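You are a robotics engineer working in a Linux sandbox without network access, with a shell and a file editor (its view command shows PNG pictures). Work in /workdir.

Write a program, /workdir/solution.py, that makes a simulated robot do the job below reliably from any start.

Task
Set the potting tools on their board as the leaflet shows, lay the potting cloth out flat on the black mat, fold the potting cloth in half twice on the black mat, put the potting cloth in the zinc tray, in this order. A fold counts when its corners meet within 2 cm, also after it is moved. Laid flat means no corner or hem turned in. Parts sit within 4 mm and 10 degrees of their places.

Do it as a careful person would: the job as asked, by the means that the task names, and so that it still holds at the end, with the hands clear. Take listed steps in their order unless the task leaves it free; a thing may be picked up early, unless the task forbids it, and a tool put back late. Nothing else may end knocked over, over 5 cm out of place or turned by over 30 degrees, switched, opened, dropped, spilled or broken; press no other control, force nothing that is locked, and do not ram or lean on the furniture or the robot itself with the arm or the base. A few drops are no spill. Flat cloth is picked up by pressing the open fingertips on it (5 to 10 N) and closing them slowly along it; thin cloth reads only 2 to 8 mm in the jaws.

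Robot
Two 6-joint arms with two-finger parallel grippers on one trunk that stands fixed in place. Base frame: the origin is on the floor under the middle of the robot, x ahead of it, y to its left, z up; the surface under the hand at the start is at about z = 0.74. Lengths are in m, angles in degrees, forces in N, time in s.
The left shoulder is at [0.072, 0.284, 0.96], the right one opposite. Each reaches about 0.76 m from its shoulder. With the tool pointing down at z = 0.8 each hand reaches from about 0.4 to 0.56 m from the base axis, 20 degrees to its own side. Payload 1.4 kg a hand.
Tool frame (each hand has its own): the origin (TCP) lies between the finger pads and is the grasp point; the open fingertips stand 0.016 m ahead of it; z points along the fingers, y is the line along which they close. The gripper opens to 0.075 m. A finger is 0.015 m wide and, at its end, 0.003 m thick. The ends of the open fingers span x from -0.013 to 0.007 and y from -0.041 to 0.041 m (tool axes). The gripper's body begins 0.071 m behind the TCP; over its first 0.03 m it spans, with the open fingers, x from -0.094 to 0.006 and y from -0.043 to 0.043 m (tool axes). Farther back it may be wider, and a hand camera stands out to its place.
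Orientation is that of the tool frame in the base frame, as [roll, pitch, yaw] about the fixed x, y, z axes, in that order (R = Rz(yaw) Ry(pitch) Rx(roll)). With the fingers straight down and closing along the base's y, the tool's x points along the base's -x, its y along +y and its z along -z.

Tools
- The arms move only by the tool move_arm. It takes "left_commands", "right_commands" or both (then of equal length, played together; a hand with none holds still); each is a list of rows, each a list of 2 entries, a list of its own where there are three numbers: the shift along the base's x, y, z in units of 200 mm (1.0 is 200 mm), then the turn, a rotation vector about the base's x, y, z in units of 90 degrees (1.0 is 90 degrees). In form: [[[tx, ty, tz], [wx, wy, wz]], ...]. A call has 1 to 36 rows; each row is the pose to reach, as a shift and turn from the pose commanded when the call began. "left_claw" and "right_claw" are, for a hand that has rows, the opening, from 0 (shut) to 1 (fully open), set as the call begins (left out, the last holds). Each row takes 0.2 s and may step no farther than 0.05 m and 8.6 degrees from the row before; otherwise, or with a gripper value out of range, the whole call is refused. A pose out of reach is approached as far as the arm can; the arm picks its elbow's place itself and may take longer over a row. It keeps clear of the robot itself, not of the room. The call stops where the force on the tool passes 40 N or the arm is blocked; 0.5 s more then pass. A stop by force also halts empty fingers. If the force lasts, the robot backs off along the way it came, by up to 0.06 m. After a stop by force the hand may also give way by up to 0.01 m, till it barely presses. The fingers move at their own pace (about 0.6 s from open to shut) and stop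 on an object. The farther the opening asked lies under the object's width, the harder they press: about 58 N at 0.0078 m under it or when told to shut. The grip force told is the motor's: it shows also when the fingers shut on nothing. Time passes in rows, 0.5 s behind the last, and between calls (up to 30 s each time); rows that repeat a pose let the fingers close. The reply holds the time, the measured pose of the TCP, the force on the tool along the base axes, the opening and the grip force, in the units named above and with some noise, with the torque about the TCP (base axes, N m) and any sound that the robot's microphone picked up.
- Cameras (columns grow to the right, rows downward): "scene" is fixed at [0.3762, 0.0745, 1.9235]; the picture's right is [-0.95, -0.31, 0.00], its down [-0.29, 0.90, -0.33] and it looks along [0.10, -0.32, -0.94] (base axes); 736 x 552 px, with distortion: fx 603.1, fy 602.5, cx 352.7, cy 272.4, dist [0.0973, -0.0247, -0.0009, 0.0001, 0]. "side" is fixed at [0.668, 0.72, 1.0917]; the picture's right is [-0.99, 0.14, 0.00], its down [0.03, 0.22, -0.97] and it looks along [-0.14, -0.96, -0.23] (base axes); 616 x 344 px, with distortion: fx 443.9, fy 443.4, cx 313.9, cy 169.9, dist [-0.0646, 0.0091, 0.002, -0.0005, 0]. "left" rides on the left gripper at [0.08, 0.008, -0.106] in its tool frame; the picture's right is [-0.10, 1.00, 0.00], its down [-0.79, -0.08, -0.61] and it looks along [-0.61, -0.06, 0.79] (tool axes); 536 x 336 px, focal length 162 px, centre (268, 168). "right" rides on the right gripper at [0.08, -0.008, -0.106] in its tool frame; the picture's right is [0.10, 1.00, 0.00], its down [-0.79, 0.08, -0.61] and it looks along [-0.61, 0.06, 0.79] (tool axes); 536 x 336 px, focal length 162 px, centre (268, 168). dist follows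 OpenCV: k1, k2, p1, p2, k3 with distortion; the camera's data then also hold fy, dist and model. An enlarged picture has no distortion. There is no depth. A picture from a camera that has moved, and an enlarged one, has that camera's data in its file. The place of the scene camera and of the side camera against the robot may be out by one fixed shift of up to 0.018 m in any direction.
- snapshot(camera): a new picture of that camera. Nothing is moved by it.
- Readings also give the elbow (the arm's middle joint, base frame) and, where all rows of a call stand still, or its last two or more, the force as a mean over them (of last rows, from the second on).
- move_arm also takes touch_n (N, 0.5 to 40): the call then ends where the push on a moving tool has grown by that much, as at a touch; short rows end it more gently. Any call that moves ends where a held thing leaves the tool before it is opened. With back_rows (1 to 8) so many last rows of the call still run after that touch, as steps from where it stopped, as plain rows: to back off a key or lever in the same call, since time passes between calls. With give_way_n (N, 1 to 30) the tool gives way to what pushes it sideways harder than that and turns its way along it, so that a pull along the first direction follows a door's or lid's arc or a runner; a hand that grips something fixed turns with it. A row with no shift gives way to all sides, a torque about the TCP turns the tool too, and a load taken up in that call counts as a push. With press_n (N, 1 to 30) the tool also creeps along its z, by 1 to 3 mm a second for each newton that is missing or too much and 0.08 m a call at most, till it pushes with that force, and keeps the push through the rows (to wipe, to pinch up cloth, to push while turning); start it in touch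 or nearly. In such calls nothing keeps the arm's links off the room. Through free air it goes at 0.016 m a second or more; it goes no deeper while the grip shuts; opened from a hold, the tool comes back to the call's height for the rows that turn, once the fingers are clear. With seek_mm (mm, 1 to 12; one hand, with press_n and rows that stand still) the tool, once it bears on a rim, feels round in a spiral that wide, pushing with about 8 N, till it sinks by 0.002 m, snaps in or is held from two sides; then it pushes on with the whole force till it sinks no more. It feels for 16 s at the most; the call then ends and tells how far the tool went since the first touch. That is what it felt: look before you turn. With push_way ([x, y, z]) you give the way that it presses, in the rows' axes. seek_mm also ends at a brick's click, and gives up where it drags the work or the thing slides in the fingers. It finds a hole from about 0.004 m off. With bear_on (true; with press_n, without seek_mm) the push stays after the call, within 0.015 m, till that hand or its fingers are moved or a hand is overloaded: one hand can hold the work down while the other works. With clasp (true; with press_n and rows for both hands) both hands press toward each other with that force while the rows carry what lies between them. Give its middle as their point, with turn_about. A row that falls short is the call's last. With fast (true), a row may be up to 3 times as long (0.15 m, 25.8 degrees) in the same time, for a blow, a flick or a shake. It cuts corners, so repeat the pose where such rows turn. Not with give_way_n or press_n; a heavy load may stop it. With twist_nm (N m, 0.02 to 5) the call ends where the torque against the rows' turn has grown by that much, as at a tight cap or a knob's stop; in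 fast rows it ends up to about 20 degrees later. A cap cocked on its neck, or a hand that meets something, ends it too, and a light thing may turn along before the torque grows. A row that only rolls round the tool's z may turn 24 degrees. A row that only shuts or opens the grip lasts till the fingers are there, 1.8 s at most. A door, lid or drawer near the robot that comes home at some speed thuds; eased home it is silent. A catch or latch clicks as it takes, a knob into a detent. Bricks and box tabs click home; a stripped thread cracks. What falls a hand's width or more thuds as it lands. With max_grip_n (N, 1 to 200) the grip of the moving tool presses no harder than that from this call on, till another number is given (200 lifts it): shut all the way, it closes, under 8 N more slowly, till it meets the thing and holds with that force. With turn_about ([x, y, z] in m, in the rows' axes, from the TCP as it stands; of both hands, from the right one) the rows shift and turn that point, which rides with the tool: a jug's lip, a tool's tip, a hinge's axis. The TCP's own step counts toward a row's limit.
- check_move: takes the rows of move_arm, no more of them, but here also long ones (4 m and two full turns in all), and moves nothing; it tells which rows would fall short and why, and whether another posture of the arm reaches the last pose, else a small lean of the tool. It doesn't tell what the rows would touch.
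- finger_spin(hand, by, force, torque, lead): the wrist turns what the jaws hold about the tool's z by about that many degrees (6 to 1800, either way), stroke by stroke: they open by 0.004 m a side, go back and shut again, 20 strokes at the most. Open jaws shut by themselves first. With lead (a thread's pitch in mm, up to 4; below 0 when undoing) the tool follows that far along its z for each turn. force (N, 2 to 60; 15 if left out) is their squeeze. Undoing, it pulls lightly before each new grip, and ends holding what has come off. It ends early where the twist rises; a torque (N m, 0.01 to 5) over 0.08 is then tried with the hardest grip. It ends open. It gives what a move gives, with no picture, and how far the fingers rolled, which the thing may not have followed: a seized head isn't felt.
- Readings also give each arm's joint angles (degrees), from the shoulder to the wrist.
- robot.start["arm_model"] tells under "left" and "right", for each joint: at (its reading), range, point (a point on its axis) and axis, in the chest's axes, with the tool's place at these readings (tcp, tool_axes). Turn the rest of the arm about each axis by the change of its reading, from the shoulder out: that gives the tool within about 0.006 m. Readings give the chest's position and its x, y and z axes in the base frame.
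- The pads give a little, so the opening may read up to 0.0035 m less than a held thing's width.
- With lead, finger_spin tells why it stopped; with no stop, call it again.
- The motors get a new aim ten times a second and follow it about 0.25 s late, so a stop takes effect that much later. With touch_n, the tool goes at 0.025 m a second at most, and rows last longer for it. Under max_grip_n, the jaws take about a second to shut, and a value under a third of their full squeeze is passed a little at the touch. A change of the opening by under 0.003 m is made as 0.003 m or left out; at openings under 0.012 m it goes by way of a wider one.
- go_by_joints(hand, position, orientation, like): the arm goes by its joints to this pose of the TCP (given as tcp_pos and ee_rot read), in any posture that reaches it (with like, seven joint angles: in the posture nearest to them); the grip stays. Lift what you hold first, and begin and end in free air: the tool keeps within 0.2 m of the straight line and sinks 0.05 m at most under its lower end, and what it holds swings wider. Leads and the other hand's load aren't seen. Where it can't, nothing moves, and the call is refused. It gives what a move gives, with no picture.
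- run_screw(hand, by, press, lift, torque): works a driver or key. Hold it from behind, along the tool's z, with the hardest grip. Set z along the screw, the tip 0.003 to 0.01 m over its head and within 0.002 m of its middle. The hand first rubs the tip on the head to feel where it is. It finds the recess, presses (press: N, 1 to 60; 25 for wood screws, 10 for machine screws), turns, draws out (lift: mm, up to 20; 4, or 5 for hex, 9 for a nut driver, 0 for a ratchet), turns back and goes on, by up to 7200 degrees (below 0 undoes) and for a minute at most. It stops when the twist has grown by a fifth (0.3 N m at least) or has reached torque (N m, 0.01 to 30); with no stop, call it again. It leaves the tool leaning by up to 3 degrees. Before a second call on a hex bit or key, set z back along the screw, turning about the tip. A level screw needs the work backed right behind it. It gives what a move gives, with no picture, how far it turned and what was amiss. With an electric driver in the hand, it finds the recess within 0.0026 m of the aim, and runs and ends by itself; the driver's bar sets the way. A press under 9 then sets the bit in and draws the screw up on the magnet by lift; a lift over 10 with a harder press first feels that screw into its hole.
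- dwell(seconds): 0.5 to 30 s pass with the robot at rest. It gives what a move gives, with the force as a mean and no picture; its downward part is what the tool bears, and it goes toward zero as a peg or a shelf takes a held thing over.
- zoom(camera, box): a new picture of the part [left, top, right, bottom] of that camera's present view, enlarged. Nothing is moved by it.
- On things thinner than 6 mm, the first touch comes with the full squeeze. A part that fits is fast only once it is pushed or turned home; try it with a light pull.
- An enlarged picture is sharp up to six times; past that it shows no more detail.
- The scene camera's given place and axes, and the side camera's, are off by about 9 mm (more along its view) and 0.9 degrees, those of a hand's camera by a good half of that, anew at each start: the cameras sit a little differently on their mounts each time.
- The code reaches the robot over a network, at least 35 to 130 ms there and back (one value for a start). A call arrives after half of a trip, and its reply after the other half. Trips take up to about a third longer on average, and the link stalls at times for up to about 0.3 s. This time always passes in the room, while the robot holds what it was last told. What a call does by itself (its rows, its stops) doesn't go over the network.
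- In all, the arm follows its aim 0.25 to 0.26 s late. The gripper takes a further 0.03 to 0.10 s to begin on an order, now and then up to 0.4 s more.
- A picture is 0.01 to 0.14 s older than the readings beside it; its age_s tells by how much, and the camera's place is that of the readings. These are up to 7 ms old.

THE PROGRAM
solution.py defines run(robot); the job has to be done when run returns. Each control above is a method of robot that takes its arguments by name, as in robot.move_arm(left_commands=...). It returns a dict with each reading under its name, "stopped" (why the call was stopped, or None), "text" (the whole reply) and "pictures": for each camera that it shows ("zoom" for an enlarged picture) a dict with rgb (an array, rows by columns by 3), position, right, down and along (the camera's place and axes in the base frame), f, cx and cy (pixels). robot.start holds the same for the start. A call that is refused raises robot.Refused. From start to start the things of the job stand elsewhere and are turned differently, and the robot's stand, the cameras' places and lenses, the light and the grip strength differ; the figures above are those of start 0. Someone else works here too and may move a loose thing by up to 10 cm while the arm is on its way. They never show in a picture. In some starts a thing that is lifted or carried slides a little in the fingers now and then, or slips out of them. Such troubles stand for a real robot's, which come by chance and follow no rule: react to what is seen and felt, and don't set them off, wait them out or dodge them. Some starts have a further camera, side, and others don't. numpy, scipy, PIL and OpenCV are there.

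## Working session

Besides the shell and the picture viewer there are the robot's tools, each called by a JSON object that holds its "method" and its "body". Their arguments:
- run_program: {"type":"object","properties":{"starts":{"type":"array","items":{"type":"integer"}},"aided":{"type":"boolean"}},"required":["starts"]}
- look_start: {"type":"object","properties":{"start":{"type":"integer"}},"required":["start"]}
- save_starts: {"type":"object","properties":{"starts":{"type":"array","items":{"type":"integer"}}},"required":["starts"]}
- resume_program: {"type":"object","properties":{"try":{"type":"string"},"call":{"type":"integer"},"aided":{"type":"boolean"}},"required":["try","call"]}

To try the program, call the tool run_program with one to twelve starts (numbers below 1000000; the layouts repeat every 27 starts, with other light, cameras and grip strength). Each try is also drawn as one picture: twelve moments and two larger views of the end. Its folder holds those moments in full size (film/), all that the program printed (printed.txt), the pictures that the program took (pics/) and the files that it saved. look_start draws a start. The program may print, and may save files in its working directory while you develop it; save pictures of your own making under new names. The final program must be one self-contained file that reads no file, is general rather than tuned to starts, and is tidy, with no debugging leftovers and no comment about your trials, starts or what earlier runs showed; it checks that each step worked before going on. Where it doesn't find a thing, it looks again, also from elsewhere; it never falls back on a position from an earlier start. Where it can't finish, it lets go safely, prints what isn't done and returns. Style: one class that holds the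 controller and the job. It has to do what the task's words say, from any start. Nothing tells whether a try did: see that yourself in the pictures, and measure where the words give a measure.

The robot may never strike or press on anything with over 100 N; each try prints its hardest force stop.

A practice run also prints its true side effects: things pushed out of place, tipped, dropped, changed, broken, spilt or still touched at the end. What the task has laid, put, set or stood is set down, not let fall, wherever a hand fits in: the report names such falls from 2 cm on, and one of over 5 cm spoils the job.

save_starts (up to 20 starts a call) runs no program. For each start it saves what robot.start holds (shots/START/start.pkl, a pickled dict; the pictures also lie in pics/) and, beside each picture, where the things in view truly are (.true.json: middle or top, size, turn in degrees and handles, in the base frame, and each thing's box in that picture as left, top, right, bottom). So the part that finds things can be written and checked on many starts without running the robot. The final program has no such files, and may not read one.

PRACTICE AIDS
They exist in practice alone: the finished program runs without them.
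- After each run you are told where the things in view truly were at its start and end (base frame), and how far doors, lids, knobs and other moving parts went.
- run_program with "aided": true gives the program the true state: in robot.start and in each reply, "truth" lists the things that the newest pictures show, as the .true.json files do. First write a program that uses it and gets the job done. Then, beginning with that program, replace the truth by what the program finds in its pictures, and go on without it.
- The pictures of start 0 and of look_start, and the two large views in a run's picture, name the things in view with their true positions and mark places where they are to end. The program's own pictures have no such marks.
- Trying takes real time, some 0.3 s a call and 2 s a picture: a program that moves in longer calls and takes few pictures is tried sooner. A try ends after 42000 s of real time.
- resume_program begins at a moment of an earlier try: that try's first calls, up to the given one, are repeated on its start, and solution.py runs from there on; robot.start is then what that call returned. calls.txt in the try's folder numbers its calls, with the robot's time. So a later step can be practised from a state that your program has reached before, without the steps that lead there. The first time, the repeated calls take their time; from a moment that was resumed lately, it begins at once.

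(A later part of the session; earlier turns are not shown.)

View /workdir/tmp/m.png

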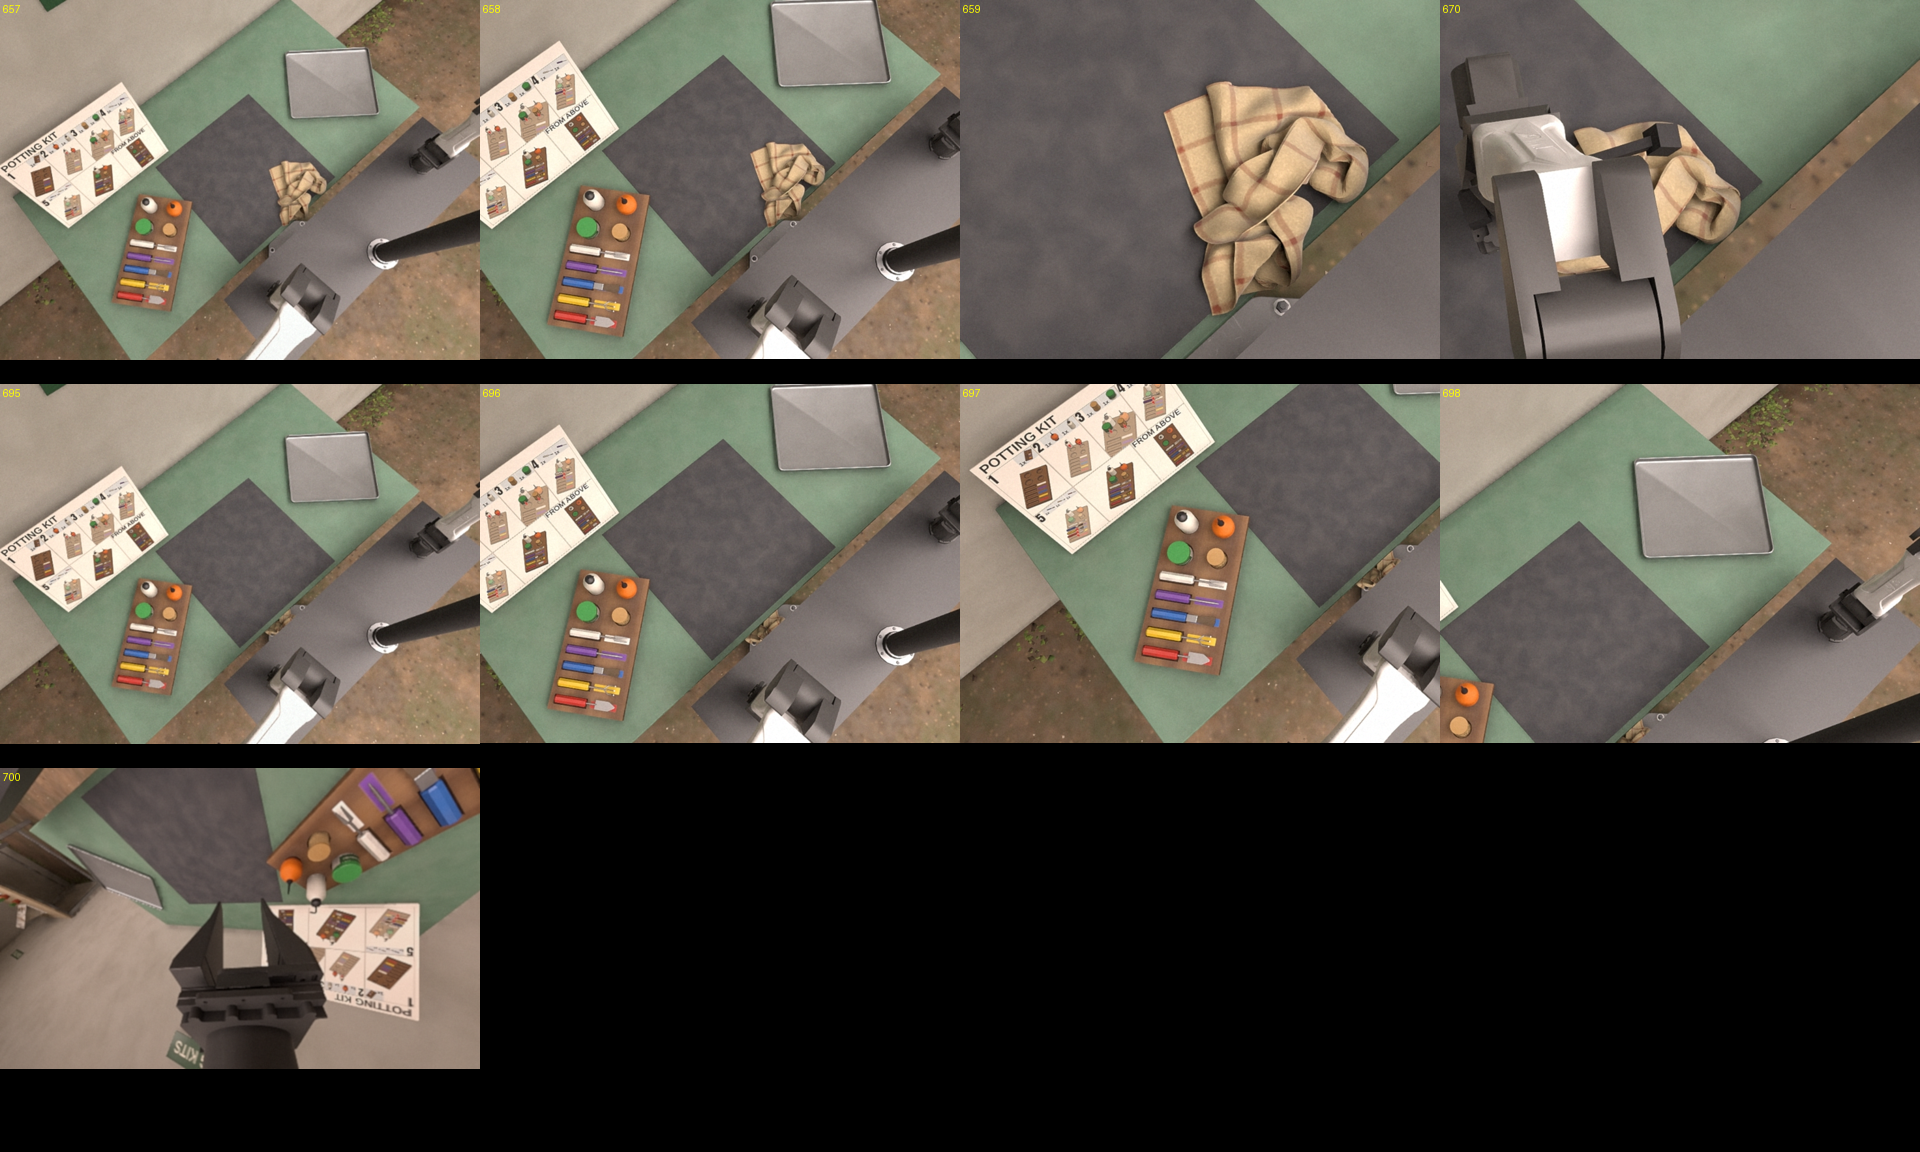

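```bash
cd /workdir && for s in 176 179; do echo "== $s"; awk '/CHECKPOINT flat/{f=1} /^ROUND/{f=0} f' runs/091_start$s/dev.txt | grep -v "board share\|tray moved\|^real\|stroke \|   pair" | cut -c1-230; done
```

```text
== 176
CHECKPOINT flat call 922 clock 1389.0
   rises [ 0.  2.  1. -1.] [1, 1, 1, 1] [0.3  0.68 0.68 0.31]
   fold: grip 89 mid [ 0.449 -0.063] way 179 [0.  0.1 7.3] tilt [29, 22, 23] [29, 22, 23] open {} {}
   shift left [-1.4  1.6] 0.99 known 0.68
   shift right [ 0.1 -1.9] 0.99 known 0.76
   pinch left lean 0 0.0025 [[-1, 2, 1], [-2, 1, -1], [0, 2, 0]]
   pinch right lean 0 0.0025 [[0, 0, 3], [-1, 0, 2], [1, 0, 2]]
   hems moved [-21.  22.  21. -23.] [0.0025, 0.0025]
   laid {'01': [2, -4, 2], '23': [0, 5, -2]}
FOLD 015_fold1 share 0.514 {'01': [2, -4, 2], '23': [0, 5, -2]} top 0.75 t 1437 n 954
CHECKPOINT fold1 call 957 clock 1439.4
STRIP 016_strip share 0.517 flaw 2 [379, 191, 381, 190] [1, 1, 2, 1] 2 facing 178 here 71.8/70.0 best 0.9/0.8 swing 100 by [0.04  0.057] {'01': [2, -4, 2], '23': [0, 5, -2]}
STRIP 017_strip share 0.511 flaw 2 [379, 189, 378, 191] [1, 1, 2, 1] 0 facing -158 here 70.6/68.4 best 0.9/0.8 swing 77 by [-0.031  0.076] {'01': [2, -3, 2], '23': [1, 4, -1]}
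STRIP 018_strip share 0.508 flaw 3 [376, 191, 378, 190] [1, 1, 2, 5] 3 facing -143 here 71.3/69.3 best 0.9/0.8 swing 62 by [0.066 0.06 ] {'01': [1, -2, 2], '23': [0, 4, -1]}
STRIP 019_strip share 0.510 flaw 3 [379, 190, 378, 190] [1, 1, 3, 2] 2 facing -126 here 69.1/68.1 best 0.9/0.8 swing 45 by [0.021 0.043] {'01': [2, -2, 1], '23': [-1, 2, -1]}
STRIP 020_strip share 0.511 flaw 3 [378, 191, 380, 189] [1, 2, 3, 2] 1 facing -118 here 70.7/69.5 best 0.9/0.8 swing 37 by [-0.04   0.099] {'01': [2, -2, 1], '23': [-2, 2, -1]}
STRIP 021_strip share 0.513 flaw 2 [378, 190, 382, 189] [1, 1, 2, 1] 2 facing -115 here 69.0/68.4 best 0.9/0.8 swing 34 by [0.002 0.066] {'01': [2, -2, 1], '23': [-1, 2, -1]}
STRIP 022_strip share 0.513 flaw 2 [378, 190, 382, 189] [1, 1, 2, 1] 2 facing -114 here 1.5/0.7 best 0.9/0.8 swing 33 by [0.023 0.049] {'01': [3, -2, 2], '23': [-2, 2, -1]}
CHECKPOINT strip call 1033 clock 1588.8
   fold: grip 66 mid [ 0.407 -0.035] way 156 [0.4 0.6 7.2] tilt [61, 54, 32] [46, 39, 19] open ['left'] {'01': [3, -2, 2], '23': [-2, 2, -1]}
   shift left [-0.6  1.4] 0.99 known 0.72
   shift right [ 1.4 -0.4] 0.97 known 0.84
   pinch right lean 32 0.0034 [[0, 2, 5], [0, 0, 4], [3, 2, 4]]
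   ridge left 0.0078
   ridge left 0.014
   hems moved [ 17.  12. -33. -31.] [0.014, 0.0034]
CHECKPOINT flat call 1423 clock 2294.9
   rises [-0. 25. -4.  6.] [2, 20, 1, 5] [0.3  0.68 0.66 0.29]
   fold: grip 92 mid [ 0.491 -0.077] way 2 [ 0.   1.4 10.9] tilt [7, 0, 0] [7, 0, 0] open {} {}
   shift left [-1.6  0.9] 0.98 known 0.75
   shift right [-0.4 -1.6] 0.99 known 0.75
   pinch left lean 0 0.0025 [[1, 0, 1], [0, -1, 0], [-1, 0, 0]]
   pinch right lean 0 0.0025 [[0, -2, 2], [-1, -2, 1], [1, -2, 2]]
   hems moved [ 23. -20. -21.  19.] [0.0025, 0.0025]
   laid {'01': [1, 0, -5], '23': [-3, 0, 5]}
FOLD 044_fold1 share 0.506 {'01': [1, 0, -5], '23': [-4, 0, 5]} top 0.758 t 2343 n 1454
CHECKPOINT fold1 call 1457 clock 2345.6
STRIP 045_strip share 0.510 flaw 6 [373, 191, 379, 190] [4, 2, 4, 1] 3 facing 2 here 75.3/73.2 best 0.8/0.8 swing -89 by [-0.005  0.066] {'01': [1, 0, -5], '23': [-4, 0, 5]}
STRIP 046_strip share 0.506 flaw 5 [375, 190, 378, 186] [5, 2, 3, 1] 1 facing -8 here 70.7/68.6 best 0.8/0.8 swing -78 by [-0.031  0.067] {'01': [1, 0, -5], '23': [-3, 1, 5]}
STRIP 047_strip share 0.508 flaw 5 [379, 188, 374, 191] [3, 1, 1, 1] 1 facing -13 here 73.7/71.7 best 0.8/0.8 swing -74 by [-0.02   0.067] {'01': [0, 0, -4], '23': [-3, 1, 5]}
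STRIP 048_strip share 0.499 flaw 12 [379, 190, 367, 188] [2, 2, 2, 6] 7 facing -35 here 4.2/1.9 best 0.8/0.8 swing -52 by [0.058 0.065] {'01': [1, -1, -6], '23': [-2, 1, 5]}
STRIP 049_strip share 0.500 flaw 10 [369, 190, 375, 188] [4, 2, 4, 2] 3 facing -45 here 3.5/2.0 best 0.8/0.8 swing -42 by [0.025 0.07 ] {'01': [0, -2, -4], '23': [0, 1, 5]}
STRIP 050_strip share 0.505 flaw 4 [381, 189, 375, 188] [2, 1, 2, 2] 5 facing -45 here 3.3/1.6 best 0.8/0.8 swing -41 by [0.035 0.088] {'01': [0, -2, -6], '23': [0, 1, 5]}
STRIP 051_strip share 0.500 flaw 9 [370, 190, 376, 188] [3, 2, 4, 3] 3 facing -56 here 2.8/1.6 best 0.8/0.8 swing -31 by [0.002 0.1  ] {'01': [-1, -2, -4], '23': [1, 1, 5]}
STRIP 052_strip share 0.506 flaw 7 [378, 189, 378, 188] [2, 2, 1, 3] 9 facing -56 here 69.4/68.4 best 0.8/0.8 swing -31 by [-0.055  0.03 ] {'01': [-1, -2, -4], '23': [0, 1, 4]}
STRIP 053_strip share 0.506 flaw 5 [379, 189, 374, 189] [2, 1, 1, 5] 6 facing -78 here 1.0/0.8 best 0.8/0.8 swing -8 by [ 0.002 -0.02 ] {'01': [-1, -4, -5], '23': [1, 1, 4]}
CHECKPOINT strip call 1560 clock 2538.7
   [short] 1564 left hand would fall short: row 13, 14, 15 (row 13: the arm would meet the other arm; short by 0.009 m and 0.0 degrees; another posture of th
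   fold: grip 100 mid [ 0.407 -0.021] way -169 [0.4 0.1 5.3] tilt [46, 46, 34] [46, 46, 29] open ['left'] {'01': [-1, -4, -5], '23': [1, 1, 4]}
   shift left [-1.4  0.4] 0.99 known 0.77
   shift right [ 0.6 -1.6] 0.99 known 0.60
   pinch right lean 28 0.0031 [[2, 2, 6], [2, 1, 4], [1, 3, 4]]
   ridge left 0.0045
   ridge left 0.005
   hems moved [ 15.  13. -22. -22.] [0.005, 0.0031]
   [short] 1588 oached as far as the arm can: row 26 (row 26: the arm would meet the other arm; short by 0.011 m and 1.0 degrees) right_tcp_pos: [0.4433, -0.1006, 0.8847] right_ee_rot: [133.8, -20.4, 117.9] right_ft_
   laid LAYERS s [-2, -6, 0, 25] out [9, 6, 0, 4] z [6, 2, 1, 1] MAX 31 ADJ 27
   put down ['left', 'right']
== 179
CHECKPOINT flat call 760 clock 1202.7
   rises [-5.  9. 10. -9.] [1, 8, 10, 1] [0.29 0.66 0.63 0.26]
   fold: grip 94 mid [ 0.402 -0.059] way -175 [0.  0.7 8.6] tilt [29, 22, 23] [22, 14, 15] open {} {}
   shift left [0.1 0.6] 0.97 known 0.74
   shift right [-1.1 -0.4] 0.99 known 0.73
   pinch left lean 0 0.0023 [[0, -1, 1], [0, -1, -2], [-2, 0, -2]]
   pinch right lean 0 0.0027 [[1, 0, 3], [0, 0, 0], [0, 1, 0]]
   hems moved [ 19. -18. -18.  23.] [0.0023, 0.0027]
   laid {'01': [-5, -1, -5], '23': [1, -3, 8]}
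FOLD 014_fold1 share 0.511 {'01': [-5, -1, -5], '23': [0, -3, 8]} top 0.753 t 1248 n 791
CHECKPOINT fold1 call 794 clock 1250.2
STRIP 015_strip share 0.515 flaw 2 [381, 189, 378, 192] [1, 1, 2, 1] 0 facing -176 here 34.7/33.0 best 0.7/0.7 swing 90 by [0.052 0.055] {'01': [-5, -1, -5], '23': [0, -3, 8]}
STRIP 016_strip share 0.516 flaw 2 [381, 191, 378, 191] [1, 1, 2, 1] 1 facing -166 here 72.2/70.4 best 0.7/0.7 swing 80 by [0.024 0.06 ] {'01': [-5, -2, -3], '23': [1, -3, 8]}
STRIP 017_strip share 0.512 flaw 3 [381, 190, 376, 192] [1, 1, 2, 1] 0 facing -142 here 70.1/68.6 best 0.7/0.7 swing 57 by [-0.051  0.062] {'01': [-3, -2, -2], '23': [3, -2, 8]}
STRIP 018_strip share 0.515 flaw 2 [381, 190, 379, 191] [1, 1, 2, 2] 2 facing -141 here 71.2/69.9 best 0.7/0.7 swing 56 by [-0.029  0.017] {'01': [-3, -3, -3], '23': [3, -2, 7]}
STRIP 019_strip share 0.511 flaw 2 [378, 190, 378, 192] [1, 1, 2, 2] 3 facing -125 here 1.7/0.7 best 0.7/0.7 swing 40 by [0.019 0.037] {'01': [-2, -3, -2], '23': [3, -1, 7]}
STRIP 020_strip share 0.513 flaw 1 [380, 191, 379, 190] [1, 1, 1, 2] 1 facing -121 here 1.4/0.7 best 0.7/0.7 swing 36 by [0.001 0.034] {'01': [-1, -4, -2], '23': [3, -1, 7]}
STRIP 021_strip share 0.510 flaw 4 [380, 191, 375, 190] [1, 2, 3, 2] 5 facing -114 here 70.1/69.0 best 0.7/0.7 swing 29 by [-0.063  0.089] {'01': [-2, -3, -2], '23': [3, -1, 7]}
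STRIP 022_strip share 0.514 flaw 2 [379, 190, 380, 191] [1, 1, 2, 2] 2 facing -114 here 1.2/0.7 best 0.7/0.7 swing 29 by [0.002 0.029] {'01': [-1, -3, -4], '23': [3, -1, 8]}
CHECKPOINT strip call 891 clock 1429.6
   fold: grip 65 mid [0.402 0.039] way 155 [0.4 0.4 6.9] tilt [61, 54, 40] [46, 39, 19] open ['left'] {'01': [-1, -3, -4], '23': [3, -1, 8]}
   shift left [8.4 1.1] 0.99 known 0.72
   shift right [-2.4  2.4] 0.97 known 0.84
   pinch right lean 32 0.0031 [[1, 2, 6], [0, 2, 4], [3, 5, 4]]
   ridge left 0.0137
   ridge left 0.0137
   ridge left 0.0051
   hems moved [ 39.  30. -17. -36.] [0.0051, 0.0031]
   laid LAYERS s [21, -1, 0, 26] out [9, -6, 0, 7] z [8, 5, 1, 1] MAX 30 ADJ 27
FOLD 025_fold2 share 0.266 LAYERS s [20, -2, 0, 25] out [8, -6, 0, 7] z [8, 5, 1, 1] MAX 30 ADJ 26 top 0.773 t 1508 n 934
CHECKPOINT fold2 call 937 clock 1509.5
PACKET 026_packet share 0.272 [189, 191, 196, 209] swing 77 slip 16 LAYERS s [20, -2, 0, 25] out [8, -6, 0, 7] z [8, 5, 1, 1] MAX 30 ADJ 26
PACKET 027_packet share 0.273 [187, 191, 197, 213] swing 36 slip 18 LAYERS s [28, -5, 0, 23] out [-8, -4, 0, -12] z [9, 5, 1, 1] MAX 34 ADJ 34
PACKET 028_packet share 0.272 [189, 190, 195, 213] swing 10 slip 19 LAYERS s [22, -6, 0, 17] out [-20, -2, 0, -21] z [8, 5, 1, 1] MAX 34 ADJ 34
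STOWED False LAYERS s [22, -6, 0, 17] out [-20, -2, 0, -21] z [8, 5, 1, 1] MAX 34 ADJ 34
CHECKPOINT flat call 1429 clock 2354.5
   rises [-3.  5. -0. 13.] [1, 13, 3, 12] [0.28 0.66 0.66 0.28]
   fold: grip 89 mid [ 0.388 -0.045] way 179 [0.  0.1 8.3] tilt [29, 22, 23] [22, 14, 15] open {} {}
   shift left [1.4 1.1] 0.98 known 0.73
   shift right [-0.6 -0.6] 0.98 known 0.75
   pinch left lean 0 0.0027 [[0, 1, 2], [-1, 0, -2], [-2, 1, -2]]
   pinch right lean 0 0.0027 [[-2, -1, 2], [-3, 0, 0], [0, 0, 0]]
   hems moved [-21.  17.  23. -21.] [0.0027, 0.0027]
   laid {'01': [-4, 9, 14], '23': [1, -3, -5]}
FOLD 055_fold1 share 0.512 {'01': [-4, 9, 14], '23': [1, -3, -5]} top 0.757 t 2405 n 1463
CHECKPOINT fold1 call 1466 clock 2406.8
STRIP 056_strip share 0.517 flaw 2 [381, 190, 379, 191] [2, 1, 2, 1] 1 facing 179 here 34.7/33.0 best 0.7/0.7 swing 100 by [0.066 0.042] {'01': [-4, 9, 14], '23': [1, -3, -5]}
STRIP 057_strip share 0.515 flaw 1 [381, 191, 378, 191] [1, 1, 1, 1] 0 facing -163 here 71.9/70.2 best 0.7/0.7 swing 83 by [0.019 0.05 ] {'01': [-4, 9, 14], '23': [3, -3, -5]}
STRIP 058_strip share 0.515 flaw 1 [380, 191, 378, 191] [1, 1, 1, 1] 0 facing -155 here 34.5/32.9 best 0.7/0.7 swing 74 by [0.056 0.038] {'01': [-5, 8, 14], '23': [3, -2, -5]}
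STRIP 059_strip share 0.512 flaw 4 [381, 190, 375, 191] [1, 2, 2, 1] 0 facing -132 here 69.0/68.1 best 0.7/0.7 swing 51 by [-0.025  0.032] {'01': [-5, 8, 14], '23': [4, -1, -4]}
STRIP 060_strip share 0.514 flaw 2 [382, 191, 377, 190] [1, 3, 1, 1] 3 facing -126 here 70.2/69.1 best 0.7/0.7 swing 46 by [-0.053  0.072] {'01': [-6, 3, 14], '23': [3, 0, -4]}
STRIP 061_strip share 0.515 flaw 1 [381, 190, 380, 190] [1, 2, 1, 1] 2 facing -123 here 1.3/0.7 best 0.7/0.7 swing 42 by [0.009 0.013] {'01': [-7, 3, 14], '23': [3, 0, -3]}
CHECKPOINT strip call 1534 clock 2533.0
   fold: grip 57 mid [0.402 0.025] way 147 [0.4 0.6 7.7] tilt [61, 54, 40] [46, 39, 13] open ['left'] {'01': [-7, 3, 14], '23': [3, 0, -3]}
   shift left [10.9  1.4] 0.98 known 0.74
   shift right [-2.4  2.4] 0.96 known 0.84
   pinch right lean 32 0.0035 [[2, 3, 7], [1, 3, 4], [3, 5, 5]]
   ridge left 0.0043
   ridge left 0.0051
   hems moved [ 23.  12. -36. -37.] [0.0051, 0.0035]
   laid LAYERS s [-35, -44, 0, 5] out [-36, -32, 0, 5] z [15, 1, 6, 1] MAX 62 ADJ 59
FOLD 064_fold2 share 0.281 LAYERS s [-34, -44, 0, 5] out [-36, -32, 0, 6] z [15, 1, 6, 1] MAX 63 ADJ 59 top 0.761 t 2603 n 1571
CHECKPOINT fold2 call 1574 clock 2605.2
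PACKET 065_packet share 0.286 [189, 182, 234, 217] swing 91 slip 37 LAYERS s [-34, -44, 0, 5] out [-36, -32, 0, 6] z [15, 1, 6, 1] MAX 63 ADJ 59
PACKET 066_packet share 0.286 [188, 183, 234, 217] swing 48 slip 37 LAYERS s [-49, -55, 0, 8] out [-4, 5, 0, 1] z [15, 1, 6, 1] MAX 63 ADJ 59
CRASH lution.py", line 3710, in stow
    r=_stow(j,*a);log('STOWED',r,pairs(j))
  File "solution.py", line 3392, in stow_cloth
    packet = self.aim_packet(creases)
  File "solution.py", line 3292, in aim_packet
    packet = folded_packet(self.cloth_in_sight(), creases)
                           ~~~~~~~~~~~~~~~~~~~^^
  File "solution.py", line 2880, in cloth_in_sight
    self.park()
    ~~~~~~~~~^^
  File "solution.py", line 1656, in park
    self.play(paths, free=True)
    ~~~~~~~~~^^^^^^^^^^^^^^^^^^
  File "solution.py", line 1376, in play
    self.reading, claws = self.robot.move_arm(**call, **options), None
                          ~~~~~~~~~~~~~~~~~~~^^^^^^^^^^^^^^^^^^^
  File "solution.py", line 3481, in g
    if r.get('clock',0)>getattr(s,'_cap',[1e9])[0]: s._cap[0]+=60;raise TimeoutError
                                                                  ^^^^^^^^^^^^^^^^^^
TimeoutError

UNDONE None
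END ['[1.8 1.  1.2] 18 tilt 0', '[ 2.6 -1.3  0.2] 1 tilt 0', '[ 1.5 -0.3  0.2] 0 tilt 0', '[ 1.  -2.1 -0.3] 1 tilt 0', '[0.2 0.7 0.2] 0 tilt 0', '[ 0.9  1.3 -0.8] 0 tilt 3', '[ 1.7  0.5 -0.8] 0 tilt 1', '[ 1.2 -3.6 -1.8] 0 tilt 8'
```

```bash
cd /workdir && for s in 174 193; do echo "== $s"; awk '/CHECKPOINT flat/{f=1} /^ROUND/{f=0} f' runs/091_start$s/dev.txt | grep -v "board share\|tray moved\|^real\|stroke \|   pair" | cut -c1-210; done
```

```text
== 174
CHECKPOINT flat call 909 clock 1469.7
   rises [ 8. -3. 16.  5.] [1, 1, 21, 1] [0.22 0.6  0.6  0.22]
   fold: grip 89 mid [0.474 0.083] way 0 [0.  1.  9.7] tilt [7, 7, 8] [7, 0, 0] open {} {}
   shift left [-1.6  1.9] 0.98 known 0.75
   shift right [-3.1 -1.1] 0.99 known 0.75
   pinch left lean 0 0.0025 [[-1, 0, 2], [-1, 1, 0], [-2, 0, 0]]
   pinch right lean 0 0.0027 [[0, 0, 3], [-1, 1, 1], [-3, 0, 1]]
   hems moved [ 20.  20. -22. -22.] [0.0025, 0.0027]
   laid {'03': [24, -21, 0], '12': [4, -1, 0]}
FOLD 026_fold1 share 0.515 {'03': [24, -20, 0], '12': [4, -1, 0]} top 0.759 t 1514 n 939
CHECKPOINT fold1 call 942 clock 1515.7
STRIP 027_strip share 0.520 flaw 3 [379, 194, 380, 190] [1, 2, 2, 1] 4 facing -1 here 75.1/73.1 best 0.7/0.8 swing -98 by [-0.038 -0.07 ] {'03': [24, -20, 0], '12': [4, -1, 0]}
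STRIP 028_strip share 0.515 flaw 2 [378, 192, 377, 191] [1, 2, 2, 3] 3 facing -23 here 71.8/70.3 best 0.7/0.8 swing -77 by [ 0.035 -0.058] {'03': [15, -27, 0], '12': [2, -4, 0]}
STRIP 029_strip share 0.514 flaw 2 [380, 195, 379, 187] [1, 1, 2, 2] 1 facing -45 here 69.5/68.3 best 0.7/0.8 swing -54 by [-0.039 -0.048] {'03': [4, -31, 0], '12': [0, -5, 0]}
STRIP 030_strip share 0.516 flaw 1 [382, 192, 378, 189] [1, 1, 1, 3] 1 facing -62 here 1.1/0.7 best 0.7/0.8 swing -38 by [ 0.    -0.071] {'03': [-4, -29, 0], '12': [-1, -5, 0]}
CHECKPOINT strip call 984 clock 1595.3
   [short] 988 left hand would fall short: row 13, 14, 15, 16, 17 (row 13: the arm would meet the other arm; short by 0.022 m and 0.0 degrees; another postu
   [short] 989 left hand would fall short: row 14, 15, 16, 17, 18, 19 (row 14: the arm would meet the other arm; short by 0.043 m and 0.0 degrees; another p
   [short] 990 left hand would fall short: row 12, 13, 14, 15, 16 (row 12: the arm would meet the other arm; short by 0.01 m and 0.0 degrees; another postur
   [short] 991 right hand would fall short: row 3, 4, 5 (row 3: the arm would meet the other arm; short by 0.039 m and 5.0 degrees; another posture of the ar
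   fold: grip 117 mid [0.446 0.027] way 27 [ 0.3  1.4 15.2] tilt [24, 31, 27] [1, -5, -10] open ['left'] {'03': [-4, -29, 0], '12': [-1, -5, 0]}
   shift left [-0.6  0.6] 0.99 known 0.80
   shift right [-3.6 -0.4] 0.99 known 0.65
   pinch right lean 28 0.0034 [[0, 0, 5], [0, -2, 2], [-1, -2, 2]]
   ridge left 0.005
   ridge left 0.0056
   hems moved [ 35.  20. -16. -15.] [0.0056, 0.0034]
   laid LAYERS s [-13, -21, 0, -8] out [26, 20, 0, 23] z [1, 1, 4, 1] MAX 30 ADJ 29
FOLD 033_fold2 share 0.261 LAYERS s [-13, -21, 0, -8] out [26, 20, 0, 24] z [2, 1, 4, 1] MAX 29 ADJ 29 top 0.761 t 1657 n 1022
CHECKPOINT fold2 call 1025 clock 1658.3
PACKET 034_packet share 0.266 [188, 200, 195, 192] swing -82 slip 3 LAYERS s [-13, -21, 0, -8] out [26, 20, 0, 24] z [2, 1, 4, 1] MAX 29 ADJ 29
PACKET 035_packet share 0.267 [189, 201, 194, 192] swing -52 slip 4 LAYERS s [4, -8, 0, 5] out [29, 28, 0, 25] z [2, 1, 4, 1] MAX 29 ADJ 29
PACKET 036_packet share 0.264 [189, 199, 191, 193] swing -29 slip 14 LAYERS s [29, 5, 0, 14] out [11, 28, 0, 21] z [4, 2, 4, 1] MAX 31 ADJ 30
PACKET 037_packet share 0.265 [191, 199, 192, 192] swing -5 slip 14 LAYERS s [31, 15, 0, 22] out [-2, 25, 0, 13] z [3, 2, 4, 1] MAX 31 ADJ 31
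STOWED False LAYERS s [31, 15, 0, 22] out [-2, 25, 0, 13] z [3, 2, 4, 1] MAX 31 ADJ 31
CHECKPOINT flat call 1521 clock 2493.1
   rises [-5. 13. -1.  4.] [1, 16, 1, 1] [0.25 0.63 0.62 0.24]
   fold: grip 91 mid [0.46  0.083] way 1 [0.  0.9 9.7] tilt [7, 7, 8] [7, 0, 0] open {} {}
   shift left [-1.6  2.6] 0.98 known 0.75
   shift right [-2.1 -2.4] 0.98 known 0.76
   pinch left lean 0 0.0025 [[-2, -1, 2], [-2, 0, 0], [0, 0, 0]]
   pinch right lean 0 0.0027 [[-1, -1, 2], [-2, 1, 0], [0, 0, 0]]
   hems moved [-21.  22.  21. -22.] [0.0025, 0.0027]
   laid {'01': [0, -5, 2], '23': [20, 20, 0]}
FOLD 066_fold1 share 0.511 {'01': [0, -5, 2], '23': [19, 20, 0]} top 0.758 t 2537 n 1551
CHECKPOINT fold1 call 1554 clock 2539.0
STRIP 067_strip share 0.517 flaw 5 [375, 188, 381, 196] [2, 1, 5, 1] 1 facing 0 here 75.0/73.0 best 0.8/0.8 swing -98 by [-0.041 -0.042] {'01': [0, -5, 2], '23': [19, 20, 0]}
STRIP 068_strip share 0.509 flaw 4 [375, 188, 377, 193] [3, 2, 3, 4] 0 facing -20 here 71.8/70.2 best 0.8/0.8 swing -77 by [ 0.03  -0.023] {'01': [-1, -4, 2], '23': [27, 14, 0]}
STRIP 069_strip share 0.511 flaw 2 [378, 189, 379, 191] [2, 2, 2, 2] 1 facing -42 here 69.4/68.2 best 0.8/0.8 swing -55 by [-0.045 -0.017] {'01': [-2, -4, 2], '23': [30, 1, 0]}
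STRIP 070_strip share 0.509 flaw 4 [378, 188, 375, 193] [1, 2, 2, 6] 3 facing -58 here 1.3/0.7 best 0.8/0.8 swing -39 by [-0.001 -0.039] {'01': [-3, -3, 2], '23': [29, -5, 0]}
CHECKPOINT strip call 1596 clock 2618.4
   [short] 1600 left hand would fall short: row 13, 14, 15, 16, 17 (row 13: the arm would meet the other arm; short by 0.012 m and 0.0 degrees; another postu
   [short] 1601 left hand would fall short: row 14, 15, 16, 17, 18 (row 14: the arm would meet the other arm; short by 0.048 m and 0.0 degrees; another postu
   [short] 1602 left hand would fall short: row 13, 14, 15, 16, 17, 18, 19 (row 13: the arm would meet the other arm; short by 0.009 m and 0.0 degrees; anoth
   fold: grip 120 mid [0.418 0.111] way -149 [0.3 0.9 8.9] tilt [39, 39, 33] [61, 54, 36] open ['left'] {'01': [-3, -3, 2], '23': [29, -5, 0]}
   shift left [-0.6  0.6] 0.98 known 0.81
   shift right [-3.9 -0.4] 0.98 known 0.66
CRASH own(poses, gap, PINCH_FORCE, within):
           ~~~~~~~~~~~~~~~^^^^^^^^^^^^^^^^^^^^^^^^^^^^^^^^^
  File "solution.py", line 2564, in touch_down
    self.follow({h: [shifted(T, 0.001 * UP)] for h, T in aims.items()}, 0.006, free=False, still=1)
    ~~~~~~~~~~~^^^^^^^^^^^^^^^^^^^^^^^^^^^^^^^^^^^^^^^^^^^^^^^^^^^^^^^^^^^^^^^^^^^^^^^^^^^^^^^^^^^^
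  File "solution.py", line 1727, in follow
    return self.play(paths, **{"free": True, **options})
           ~~~~~~~~~^^^^^^^^^^^^^^^^^^^^^^^^^^^^^^^^^^^^
  File "solution.py", line 1376, in play
    self.reading, claws = self.robot.move_arm(**call, **options), None
                          ~~~~~~~~~~~~~~~~~~~^^^^^^^^^^^^^^^^^^^
  File "solution.py", line 3481, in g
    if r.get('clock',0)>getattr(s,'_cap',[1e9])[0]: s._cap[0]+=60;raise TimeoutError
                                                                  ^^^^^^^^^^^^^^^^^^
TimeoutError

UNDONE None
END ['[-0.3  0.   0.2] -0 tilt 0', '[-0.1  0.4  1.2] -4 tilt 0', '[-0.6 -0.2  0.2] 1 tilt 0', '[0.2 1.  0.7] -4 tilt 0', '[-0.8 -0.5  0.2] 1 tilt 0', '[ 2.1 -1.3  0.2] -0 tilt 0', '[ 1.2 -2.3 -0.8] -0 tilt 0', 
== 193
CHECKPOINT flat call 882 clock 1402.9
   rises [ 1.  2. 10. -2.] [4, 1, 4, 1] [0.35 0.72 0.74 0.36]
   fold: grip 87 mid [0.458 0.08 ] way 177 [0.2 1.7 9.6] tilt [29, 22, 23] [29, 22, 23] open {} {}
   shift left [-1.4  1.6] 0.98 known 0.71
   shift right [-14.4   9.4] 0.98 known 0.83
   pinch left lean 0 0.0025 [[-1, 0, 2], [-1, -1, 0], [-1, 0, -1]]
   pinch right lean 16 0.0025 [[-2, -1, 5], [-2, -1, 4], [4, 0, 5]]
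   hems moved [ 13.  22. -21. -25.] [0.0025, 0.0025]
   laid {'03': [-2, 1, -1], '12': [4, 3, -5]}
FOLD 016_fold1 share 0.508 {'03': [-3, 1, -1], '12': [4, 3, -5]} top 0.753 t 1454 n 916
CHECKPOINT fold1 call 919 clock 1456.5
STRIP 017_strip share 0.512 flaw 4 [381, 189, 377, 191] [1, 1, 1, 1] 6 facing 176 here 73.7/71.5 best 1.1/0.9 swing 90 by [ 0.081 -0.067] {'03': [-3, 1, -1], '12': [4, 3, -5]}
STRIP 018_strip share 0.511 flaw 2 [379, 187, 378, 192] [1, 1, 1, 1] 3 facing -160 here 75.0/71.5 best 1.1/0.9 swing 67 by [-0.005 -0.016] {'03': [-2, -1, -2], '12': [3, 5, -5]}
STRIP 019_strip share 0.514 flaw 2 [379, 188, 381, 192] [1, 1, 2, 1] 2 facing -157 here 73.0/70.9 best 1.1/0.9 swing 64 by [ 0.001 -0.066] {'03': [-1, -1, -1], '12': [2, 4, -3]}
STRIP 020_strip share 0.508 flaw 4 [376, 189, 380, 192] [2, 1, 2, 6] 5 facing -141 here 71.8/69.4 best 1.1/0.9 swing 48 by [ 0.05  -0.056] {'03': [-1, -2, -1], '12': [1, 4, -4]}
STRIP 021_strip share 0.510 flaw 2 [378, 188, 381, 191] [1, 2, 1, 1] 3 facing -138 here 71.8/69.6 best 1.1/0.9 swing 45 by [ 0.036 -0.035] {'03': [-1, -2, -1], '12': [1, 4, -4]}
STRIP 022_strip share 0.486 flaw 37 [378, 189, 381, 189] [37, 1, 1, 47] 8 facing -135 here 6.5/1.1 best 1.1/0.9 swing 42 by [ 0.082 -0.108] {'03': [-1, -2, -1], '12': [0, 2, -4]}
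STRIP 023_strip share 0.501 flaw 17 [378, 189, 381, 190] [17, 1, 1, 30] 8 facing -129 here 4.1/1.3 best 1.1/0.9 swing 36 by [ 0.058 -0.066] {'03': [-1, -2, -1], '12': [0, 2, -4]}
STRIP 024_strip share 0.465 flaw 68 [311, 189, 397, 209] [5, 1, 1, 20] 81 facing -127 here 5.2/0.8 best 1.1/0.9 swing 34 by [ 0.084 -0.1  ] {'03': [-1, -2, -1], '12': [0, 2, -3]}
STRIP 025_strip share 0.506 flaw 6 [377, 189, 381, 191] [2, 1, 1, 21] 9 facing -117 here 3.1/0.9 best 1.1/0.9 swing 24 by [ 0.04  -0.043] {'03': [0, -1, -2], '12': [0, 2, -3]}
STRIP 026_strip share 0.513 flaw 4 [379, 188, 381, 191] [1, 1, 1, 1] 6 facing -112 here 2.5/1.2 best 1.1/0.9 swing 19 by [ 0.018 -0.033] {'03': [-1, -2, -2], '12': [-1, 2, -3]}
STRIP 027_strip share 0.507 flaw 12 [367, 188, 384, 192] [2, 1, 2, 4] 13 facing -101 here 2.4/0.7 best 1.1/0.9 swing 8 by [ 0.032 -0.009] {'03': [-1, -2, -2], '12': [0, 2, -3]}
STRIP 028_strip share 0.514 flaw 2 [381, 188, 380, 191] [1, 1, 1, 1] 4 facing -97 here 1.3/0.7 best 1.1/0.9 swing 4 by [ 0.007 -0.003] {'03': [0, -1, -2], '12': [-1, 2, -3]}
CHECKPOINT strip call 1068 clock 1728.0
   fold: grip 82 mid [0.458 0.024] way 172 [0.4 0.9 7. ] tilt [61, 61, 41] [46, 46, 34] open ['left'] {'03': [0, -1, -2], '12': [-1, 2, -3]}
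   shift left [-1.4  0.4] 0.99 known 0.69
   shift right [-5.4  0.6] 0.97 known 0.84
   pinch right lean 32 0.003 [[-1, 1, 4], [-1, 0, 3], [4, 2, 3]]
   ridge left 0.005
   ridge left 0.0055
   hems moved [ 19.  20. -18. -18.] [0.0055, 0.003]
   laid LAYERS s [5, -3, 0, 6] out [-5, -10, 0, -10] z [6, 6, 3, 1] MAX 12 ADJ 12
FOLD 031_fold2 share 0.264 LAYERS s [6, -3, 0, 6] out [-4, -10, 0, -9] z [6, 6, 3, 1] MAX 11 ADJ 11 top 0.763 t 1798 n 1104
CHECKPOINT fold2 call 1107 clock 1800.2
PACKET 032_packet share 0.268 [191, 193, 192, 201] swing 72 slip 12 LAYERS s [6, -3, 0, 6] out [-4, -10, 0, -9] z [6, 6, 3, 1] MAX 11 ADJ 11
PACKET 033_packet share 0.267 [191, 193, 191, 200] swing 30 slip 15 LAYERS s [10, -9, 0, -1] out [-7, -6, 0, -11] z [5, 8, 3, 1] MAX 19 ADJ 19
PACKET 034_packet share 0.269 [189, 193, 198, 200] swing 15 slip 18 LAYERS s [20, -9, 0, -4] out [-11, -3, 0, -10] z [1, 7, 3, 1] MAX 31 ADJ 31
STOWED False LAYERS s [20, -9, 0, -4] out [-11, -3, 0, -10] z [1, 7, 3, 1] MAX 31 ADJ 31
```

```bash
cd /workdir && sed -n 50,135p src/g_arms.py; sed -n 95,187p src/h_plan.py
```

```text
            lag, sense, anchor = np.where(moving, way * stuck, lag), np.where(moving, way, sense), np.where(moving, q, anchor)
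            aims.append(np.clip(anchor - play * sense + lag, JOINT_LOW, JOINT_HIGH))
            senses.append(sense)
        return aims, senses

    def regain_aim(self, hand):
        """Aims the motors where they stand: a stop or a pressing move leaves their aim unknown."""
        self.aim[hand], self.aim_lost[hand] = self.motor_angles(hand), False
        try:
            self.reading = self.robot.go_by_joints(hand=hand, position=self.reading[hand + "_tcp_pos"], like=self.reading[hand + "_joint angles"],
                                                   orientation=self.reading[hand + "_ee_rot"])
        except self.robot.Refused:
            self.aim_lost[hand] = True

    def next_rows(self, goals, stretch):
        """Takes as many motor aims off the list as make one call; gives the rows and the last aims."""
        last = {h: self.aim[h] for h in goals[0]}
        origins = {h: tool_pose(h, q) for h, q in last.items()}
        rows, before = {h: [] for h in last}, {h: np.zeros((2, 3)) for h in last}
        for _ in range(36):
            for parts in itertools.count(1):
                aims = {h: q + (goals[0][h] - q) / parts for h, q in last.items()}
                row = {h: pose_change(origins[h], tool_pose(h, q)) for h, q in aims.items()}
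                if all((np.linalg.norm(row[h] - before[h], axis=1) <= stretch * ROW_LIMITS).all() for h in last):
                    break
            last, before = aims, row
            for h in last:
                rows[h].append((row[h] / ROW_UNITS[:, None]).tolist())
            if parts == 1:
                goals.pop(0)
            if not goals or max(norm(r[1]) for r in row.values()) > 2.4:
                break
        return rows, last

    def play(self, paths, claws=None, still=1, free=False, **options):
        """Runs joint paths of one or both hands together; returns why it was stopped, or None."""
        for h in paths:
            if self.aim_lost[h] and "press_n" not in options:
                self.regain_aim(h)
        plans = {h: self.aims_along(h, p) for h, p in paths.items()}
        goals = [{h: plans[h][0][min(i, len(p) - 1)] for h, p in paths.items()} for i in range(max(map(len, paths.values())) + still)]
        start, stopped, short = {h: self.motor_angles(h) for h in paths}, None, False
        while goals and not stopped:
            rows, aims = self.next_rows(goals, 3 if options.get("fast") else 1)
            call = {h + "_commands": r for h, r in rows.items()}
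            call.update({h + "_claw": float(np.clip(gap / FULL_GAP, 0, 1)) for h, gap in (claws or {}).items()})
            self.reading, claws = self.robot.move_arm(**call, **options), None
            self.aim.update(aims)
            short = short or "short by" in self.reading["text"]
            behind = max(np.abs(self.motor_angles(h) - aims[h]).max() for h in paths) > 0.09 or shortfall(self.reading) > 0.03
            stopped = self.reading["stopped"] or ("blocked" if short and behind else None)
        for h in paths:
            q, sense = self.motor_angles(h), plans[h][1][-1]
            self.aim_lost[h] = bool(stopped or short or "press_n" in options or self.aim_lost[h])
            moved = np.abs(q - start[h]) > 0.003
            self.sense[h] = np.where(moved, np.sign(q - start[h]) if stopped else sense, self.sense[h])
            if free and still and not self.aim_lost[h]:
                self.learn_friction(h, [start[h], *paths[h]], sense)
        return stopped

    def learn_friction(self, hand, path, sense):
        """Follows how far each joint trails its aim, up and down, after it has moved slowly through free air."""
        q = self.motor_angles(hand)
        slow = ((q - path[0]) * sense > 0.006) & (np.abs(path[-1] - path[-2]) < 0.06)
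        seen = np.clip((self.aim[hand] - q) * sense / friction_load(q), 0.2 * FRICTION_BAND, 2.2 * FRICTION_BAND)
        self.band[hand] += 0.25 * np.array([slow & (sense > 0), slow & (sense < 0)]) * (seen - self.band[hand])

    def line(self, hand, goal, step=0.04, start=None):
        """Joint path of a straight move, one entry for each 0.2 s."""
        start = self.where(hand) if start is None else start
        count = math.ceil(max(norm(goal[:3, 3] - start[:3, 3]) / step, norm(turn_of(inverse(start) @ goal)) / 0.13, 1e-9))
        return list(self.angles_for(hand, np.array([blend(start, goal, (i + 1) / count) for i in range(count)]))[0])

    def swing(self, hand, goal, start=None):
        """Joint path with all joints turning evenly to these motor angles."""
        start = self.motor_angles(hand) if start is None else start
        poses = [tool_pose(hand, start + (goal - start) * s) for s in np.linspace(0, 1, 9)]
        steps = [inverse(A) @ B for A, B in zip(poses, poses[1:])]
        count = math.ceil(8 * max(max(norm(S[:3, 3]) / 0.045, norm(turn_of(S)) / 0.136) for S in steps) + 1e-9)
        return [start + (goal - start) * (i + 1) / count for i in range(count)]

    def settle(self, hand, goal, within=0.0012, tries=4):
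        """Nudges the tool until it rests at a pose, its height less strictly; gives how far off it stays."""
        for _ in range(tries):
            shift, twist = pose_change(self.where(hand), goal)
            if (norm(shift * [1, 1, 0.4]) < within and norm(twist) < 0.02) or self.play({hand: [self.angles_for(hand, goal)[0]]}):
    def arms_apart(self, poses, gap=0.01):
        """Least distance between the two arms at these tool poses (n x 4 x 4 for each)."""
        balls, sets = hand_balls(gap)[::2], []
        for h in HANDS:
            links, radii = arm_balls(h, self.angles_for(h, poses[h])[0])
            sets.append(np.concatenate([placed(poses[h], balls[:, :3]), links], 1))
        radii, (a, b) = np.r_[balls[:, 3] + 0.004, radii], sets
        squares = (a ** 2).sum(2)[:, :, None] + (b ** 2).sum(2)[:, None] - 2 * a @ b.transpose(0, 2, 1)
        return (np.sqrt(np.maximum(squares, 0)) - radii[:, None] - radii).min((1, 2))

    def tip(self, hand):
        return apply(self.where(hand), FINGERTIP)

    def plan_carry(self, hand, points, start, wishes, hinge=None, others=None):
        """Tool poses, near the wished axes, that lead the fingertips from a start pose through points; and their cost.

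        A hinge is the tool axis that lies along a held crease; others are the other hand's poses at the same times."""
        last, turns = self.angles_for(hand, start)[0][None], NEAR_TURNS if hinge is None else hinge_turns(hinge)
        totals, layers = np.zeros(1), []
        for i, (p, wish) in enumerate(zip(points, wishes)):
            if hinge is None:
                T = tip_poses(np.concatenate([wish @ turns, turn([0, 0, heading(p - SHOULDER[hand])]) @ STANCES]), p)
                cost = 0.7 * (2 - T[:, :3, 1] @ wish[:, 1] - T[:, :3, 2] @ wish[:, 2])
            else:
                T = tip_poses(wish @ turns, p)
                cost = 6 * (1 - T[:, :3, :3] @ hinge @ (wish @ hinge)) + (6 if i == len(points) - 1 else 2.5 if i > len(points) - 7 else 0.5) * (1 - T[:, :3, 2] @ wish[:, 2])
            q, slack = self.angles_for(hand, T)
            cost += 3 * np.maximum(0.2 - slack, 0)
            best = np.argsort(cost + 100 * (slack < 0.04))[:min(250, (slack >= 0.04).sum())]
            if not len(best):
                return None, math.inf
            T, q = T[best], q[best]
            room = self.clearance(hand, T, q, 0.01, skip=("table", OTHER[hand]))
            room = np.minimum(room, lowest(T, 0.01, 0.005) - MAT_Z + 0.018)
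            cost = cost[best] + 60 * np.maximum(0.028 - room, 0) + 50 * (room < 0.008)
            if others is not None:
                cost += crowding(self.arms_apart({hand: T, OTHER[hand]: others[i][None]})) / 2
            steps = totals + 3 * (((q[:, None] - last) * [1, 1, 1, 1, 1, 0.6]) ** 2).sum(2)
            layers.append((T, steps.argmin(1)))
            totals, last = steps.min(1) + cost, q
        k, poses = totals.argmin(), []
        for T, back in layers[::-1]:
            poses.insert(0, T[k])
            k = back[k]
        return poses, float(totals.min())

    def follow(self, plans, step=0.03, **options):
        """Leads one or both hands through their poses in step with each other."""
        last, paths = {h: self.where(h) for h in plans}, {h: [] for h in plans}
        for goals in zip(*plans.values()):
            goals = dict(zip(plans, goals))
            count = max(len(self.line(h, goals[h], step, last[h])) for h in plans)
            for h in plans:
                between = [blend(last[h], goals[h], (i + 1) / count) for i in range(count)]
                tips = np.linspace(apply(last[h], FINGERTIP), apply(goals[h], FINGERTIP), count + 1)[1:]
                paths[h] += list(self.angles_for(h, tip_poses(np.array(between)[:, :3, :3], tips))[0])
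            last = goals
        return self.play(paths, **{"free": True, **options})

    def plan_routes(self, starts, routes, axes=None, creased=False):
        """Plans the fingertips' polylines from start poses; axes are the wished tool axes at their corners."""
        plans, costs, tasks = {}, {}, {}
        points, at = waypoints([[apply(starts[h], FINGERTIP), *routes[h]] for h in routes], 0.06)
        for h, p in zip(routes, points):
            marks = [pose(R) for R in [starts[h][:3, :3], *(axes[h] if axes else [starts[h][:3, :3]] * len(routes[h]))]]
            wishes = [blend(marks[math.ceil(s) - 1], marks[math.ceil(s)], s - math.ceil(s) + 1)[:3, :3] for s in at]
            tasks[h] = (h, p, starts[h], wishes, unit(np.cross(starts[h][:3, 1], UP)) @ starts[h][:3, :3] if creased else None)
            plans[h], costs[h] = self.plan_carry(*tasks[h])
            if costs[h] >= 50:
                return plans, costs[h]
        if len(plans) == 2 and crowding(self.arms_apart({h: np.array(plans[h]) for h in HANDS})).any():
            for h in (*HANDS, HANDS[0]):
                plans[h], costs[h] = self.plan_carry(*tasks[h], plans[OTHER[h]])
        return plans, sum(costs.values())

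    def carry(self, routes, axes=None, step=0.03, **options):
        """Leads the fingertips of one or both hands along polylines; returns False if there is no clear way."""
        plans, cost = self.plan_routes({h: self.where(h) for h in routes}, routes, axes)
        if cost < 50:
            self.follow(plans, step, **options)
        return cost < 50

    def passable(self, plans):
        """Whether the robot itself finds the hands' way through these poses clear of its body and of its other arm."""
        rows = {}
        for h, poses in plans.items():
            origin = tool_pose(h, self.aim[h])
            goals = [tool_pose(h, q) for q in self.angles_for(h, np.array(poses))[0]]
            rows[h + "_commands"] = [(pose_change(origin, T) / ROW_UNITS[:, None]).tolist() for T in goals[:36]]
        try:
            return shortfall(self.robot.check_move(**rows)) < 0.004
        except self.robot.Refused:
            return True
```

```bash
cd /workdir && ls runs/091_start179/v_02[2-5]* runs/091_start179/v_06[1-4]*; python vv.py 4 450 runs/091_start179/v_02[2-5]* runs/091_start179/v_06[1-4]* runs/091_start176/v_02[2-5]*
```

```text
runs/091_start179/v_022_strip.pkl
runs/091_start179/v_023_near.pkl
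runs/091_start179/v_024_near.pkl
runs/091_start179/v_025_fold2.pkl
runs/091_start179/v_061_strip.pkl
runs/091_start179/v_062_near.pkl
runs/091_start179/v_063_near.pkl
runs/091_start179/v_064_fold2.pkl
```

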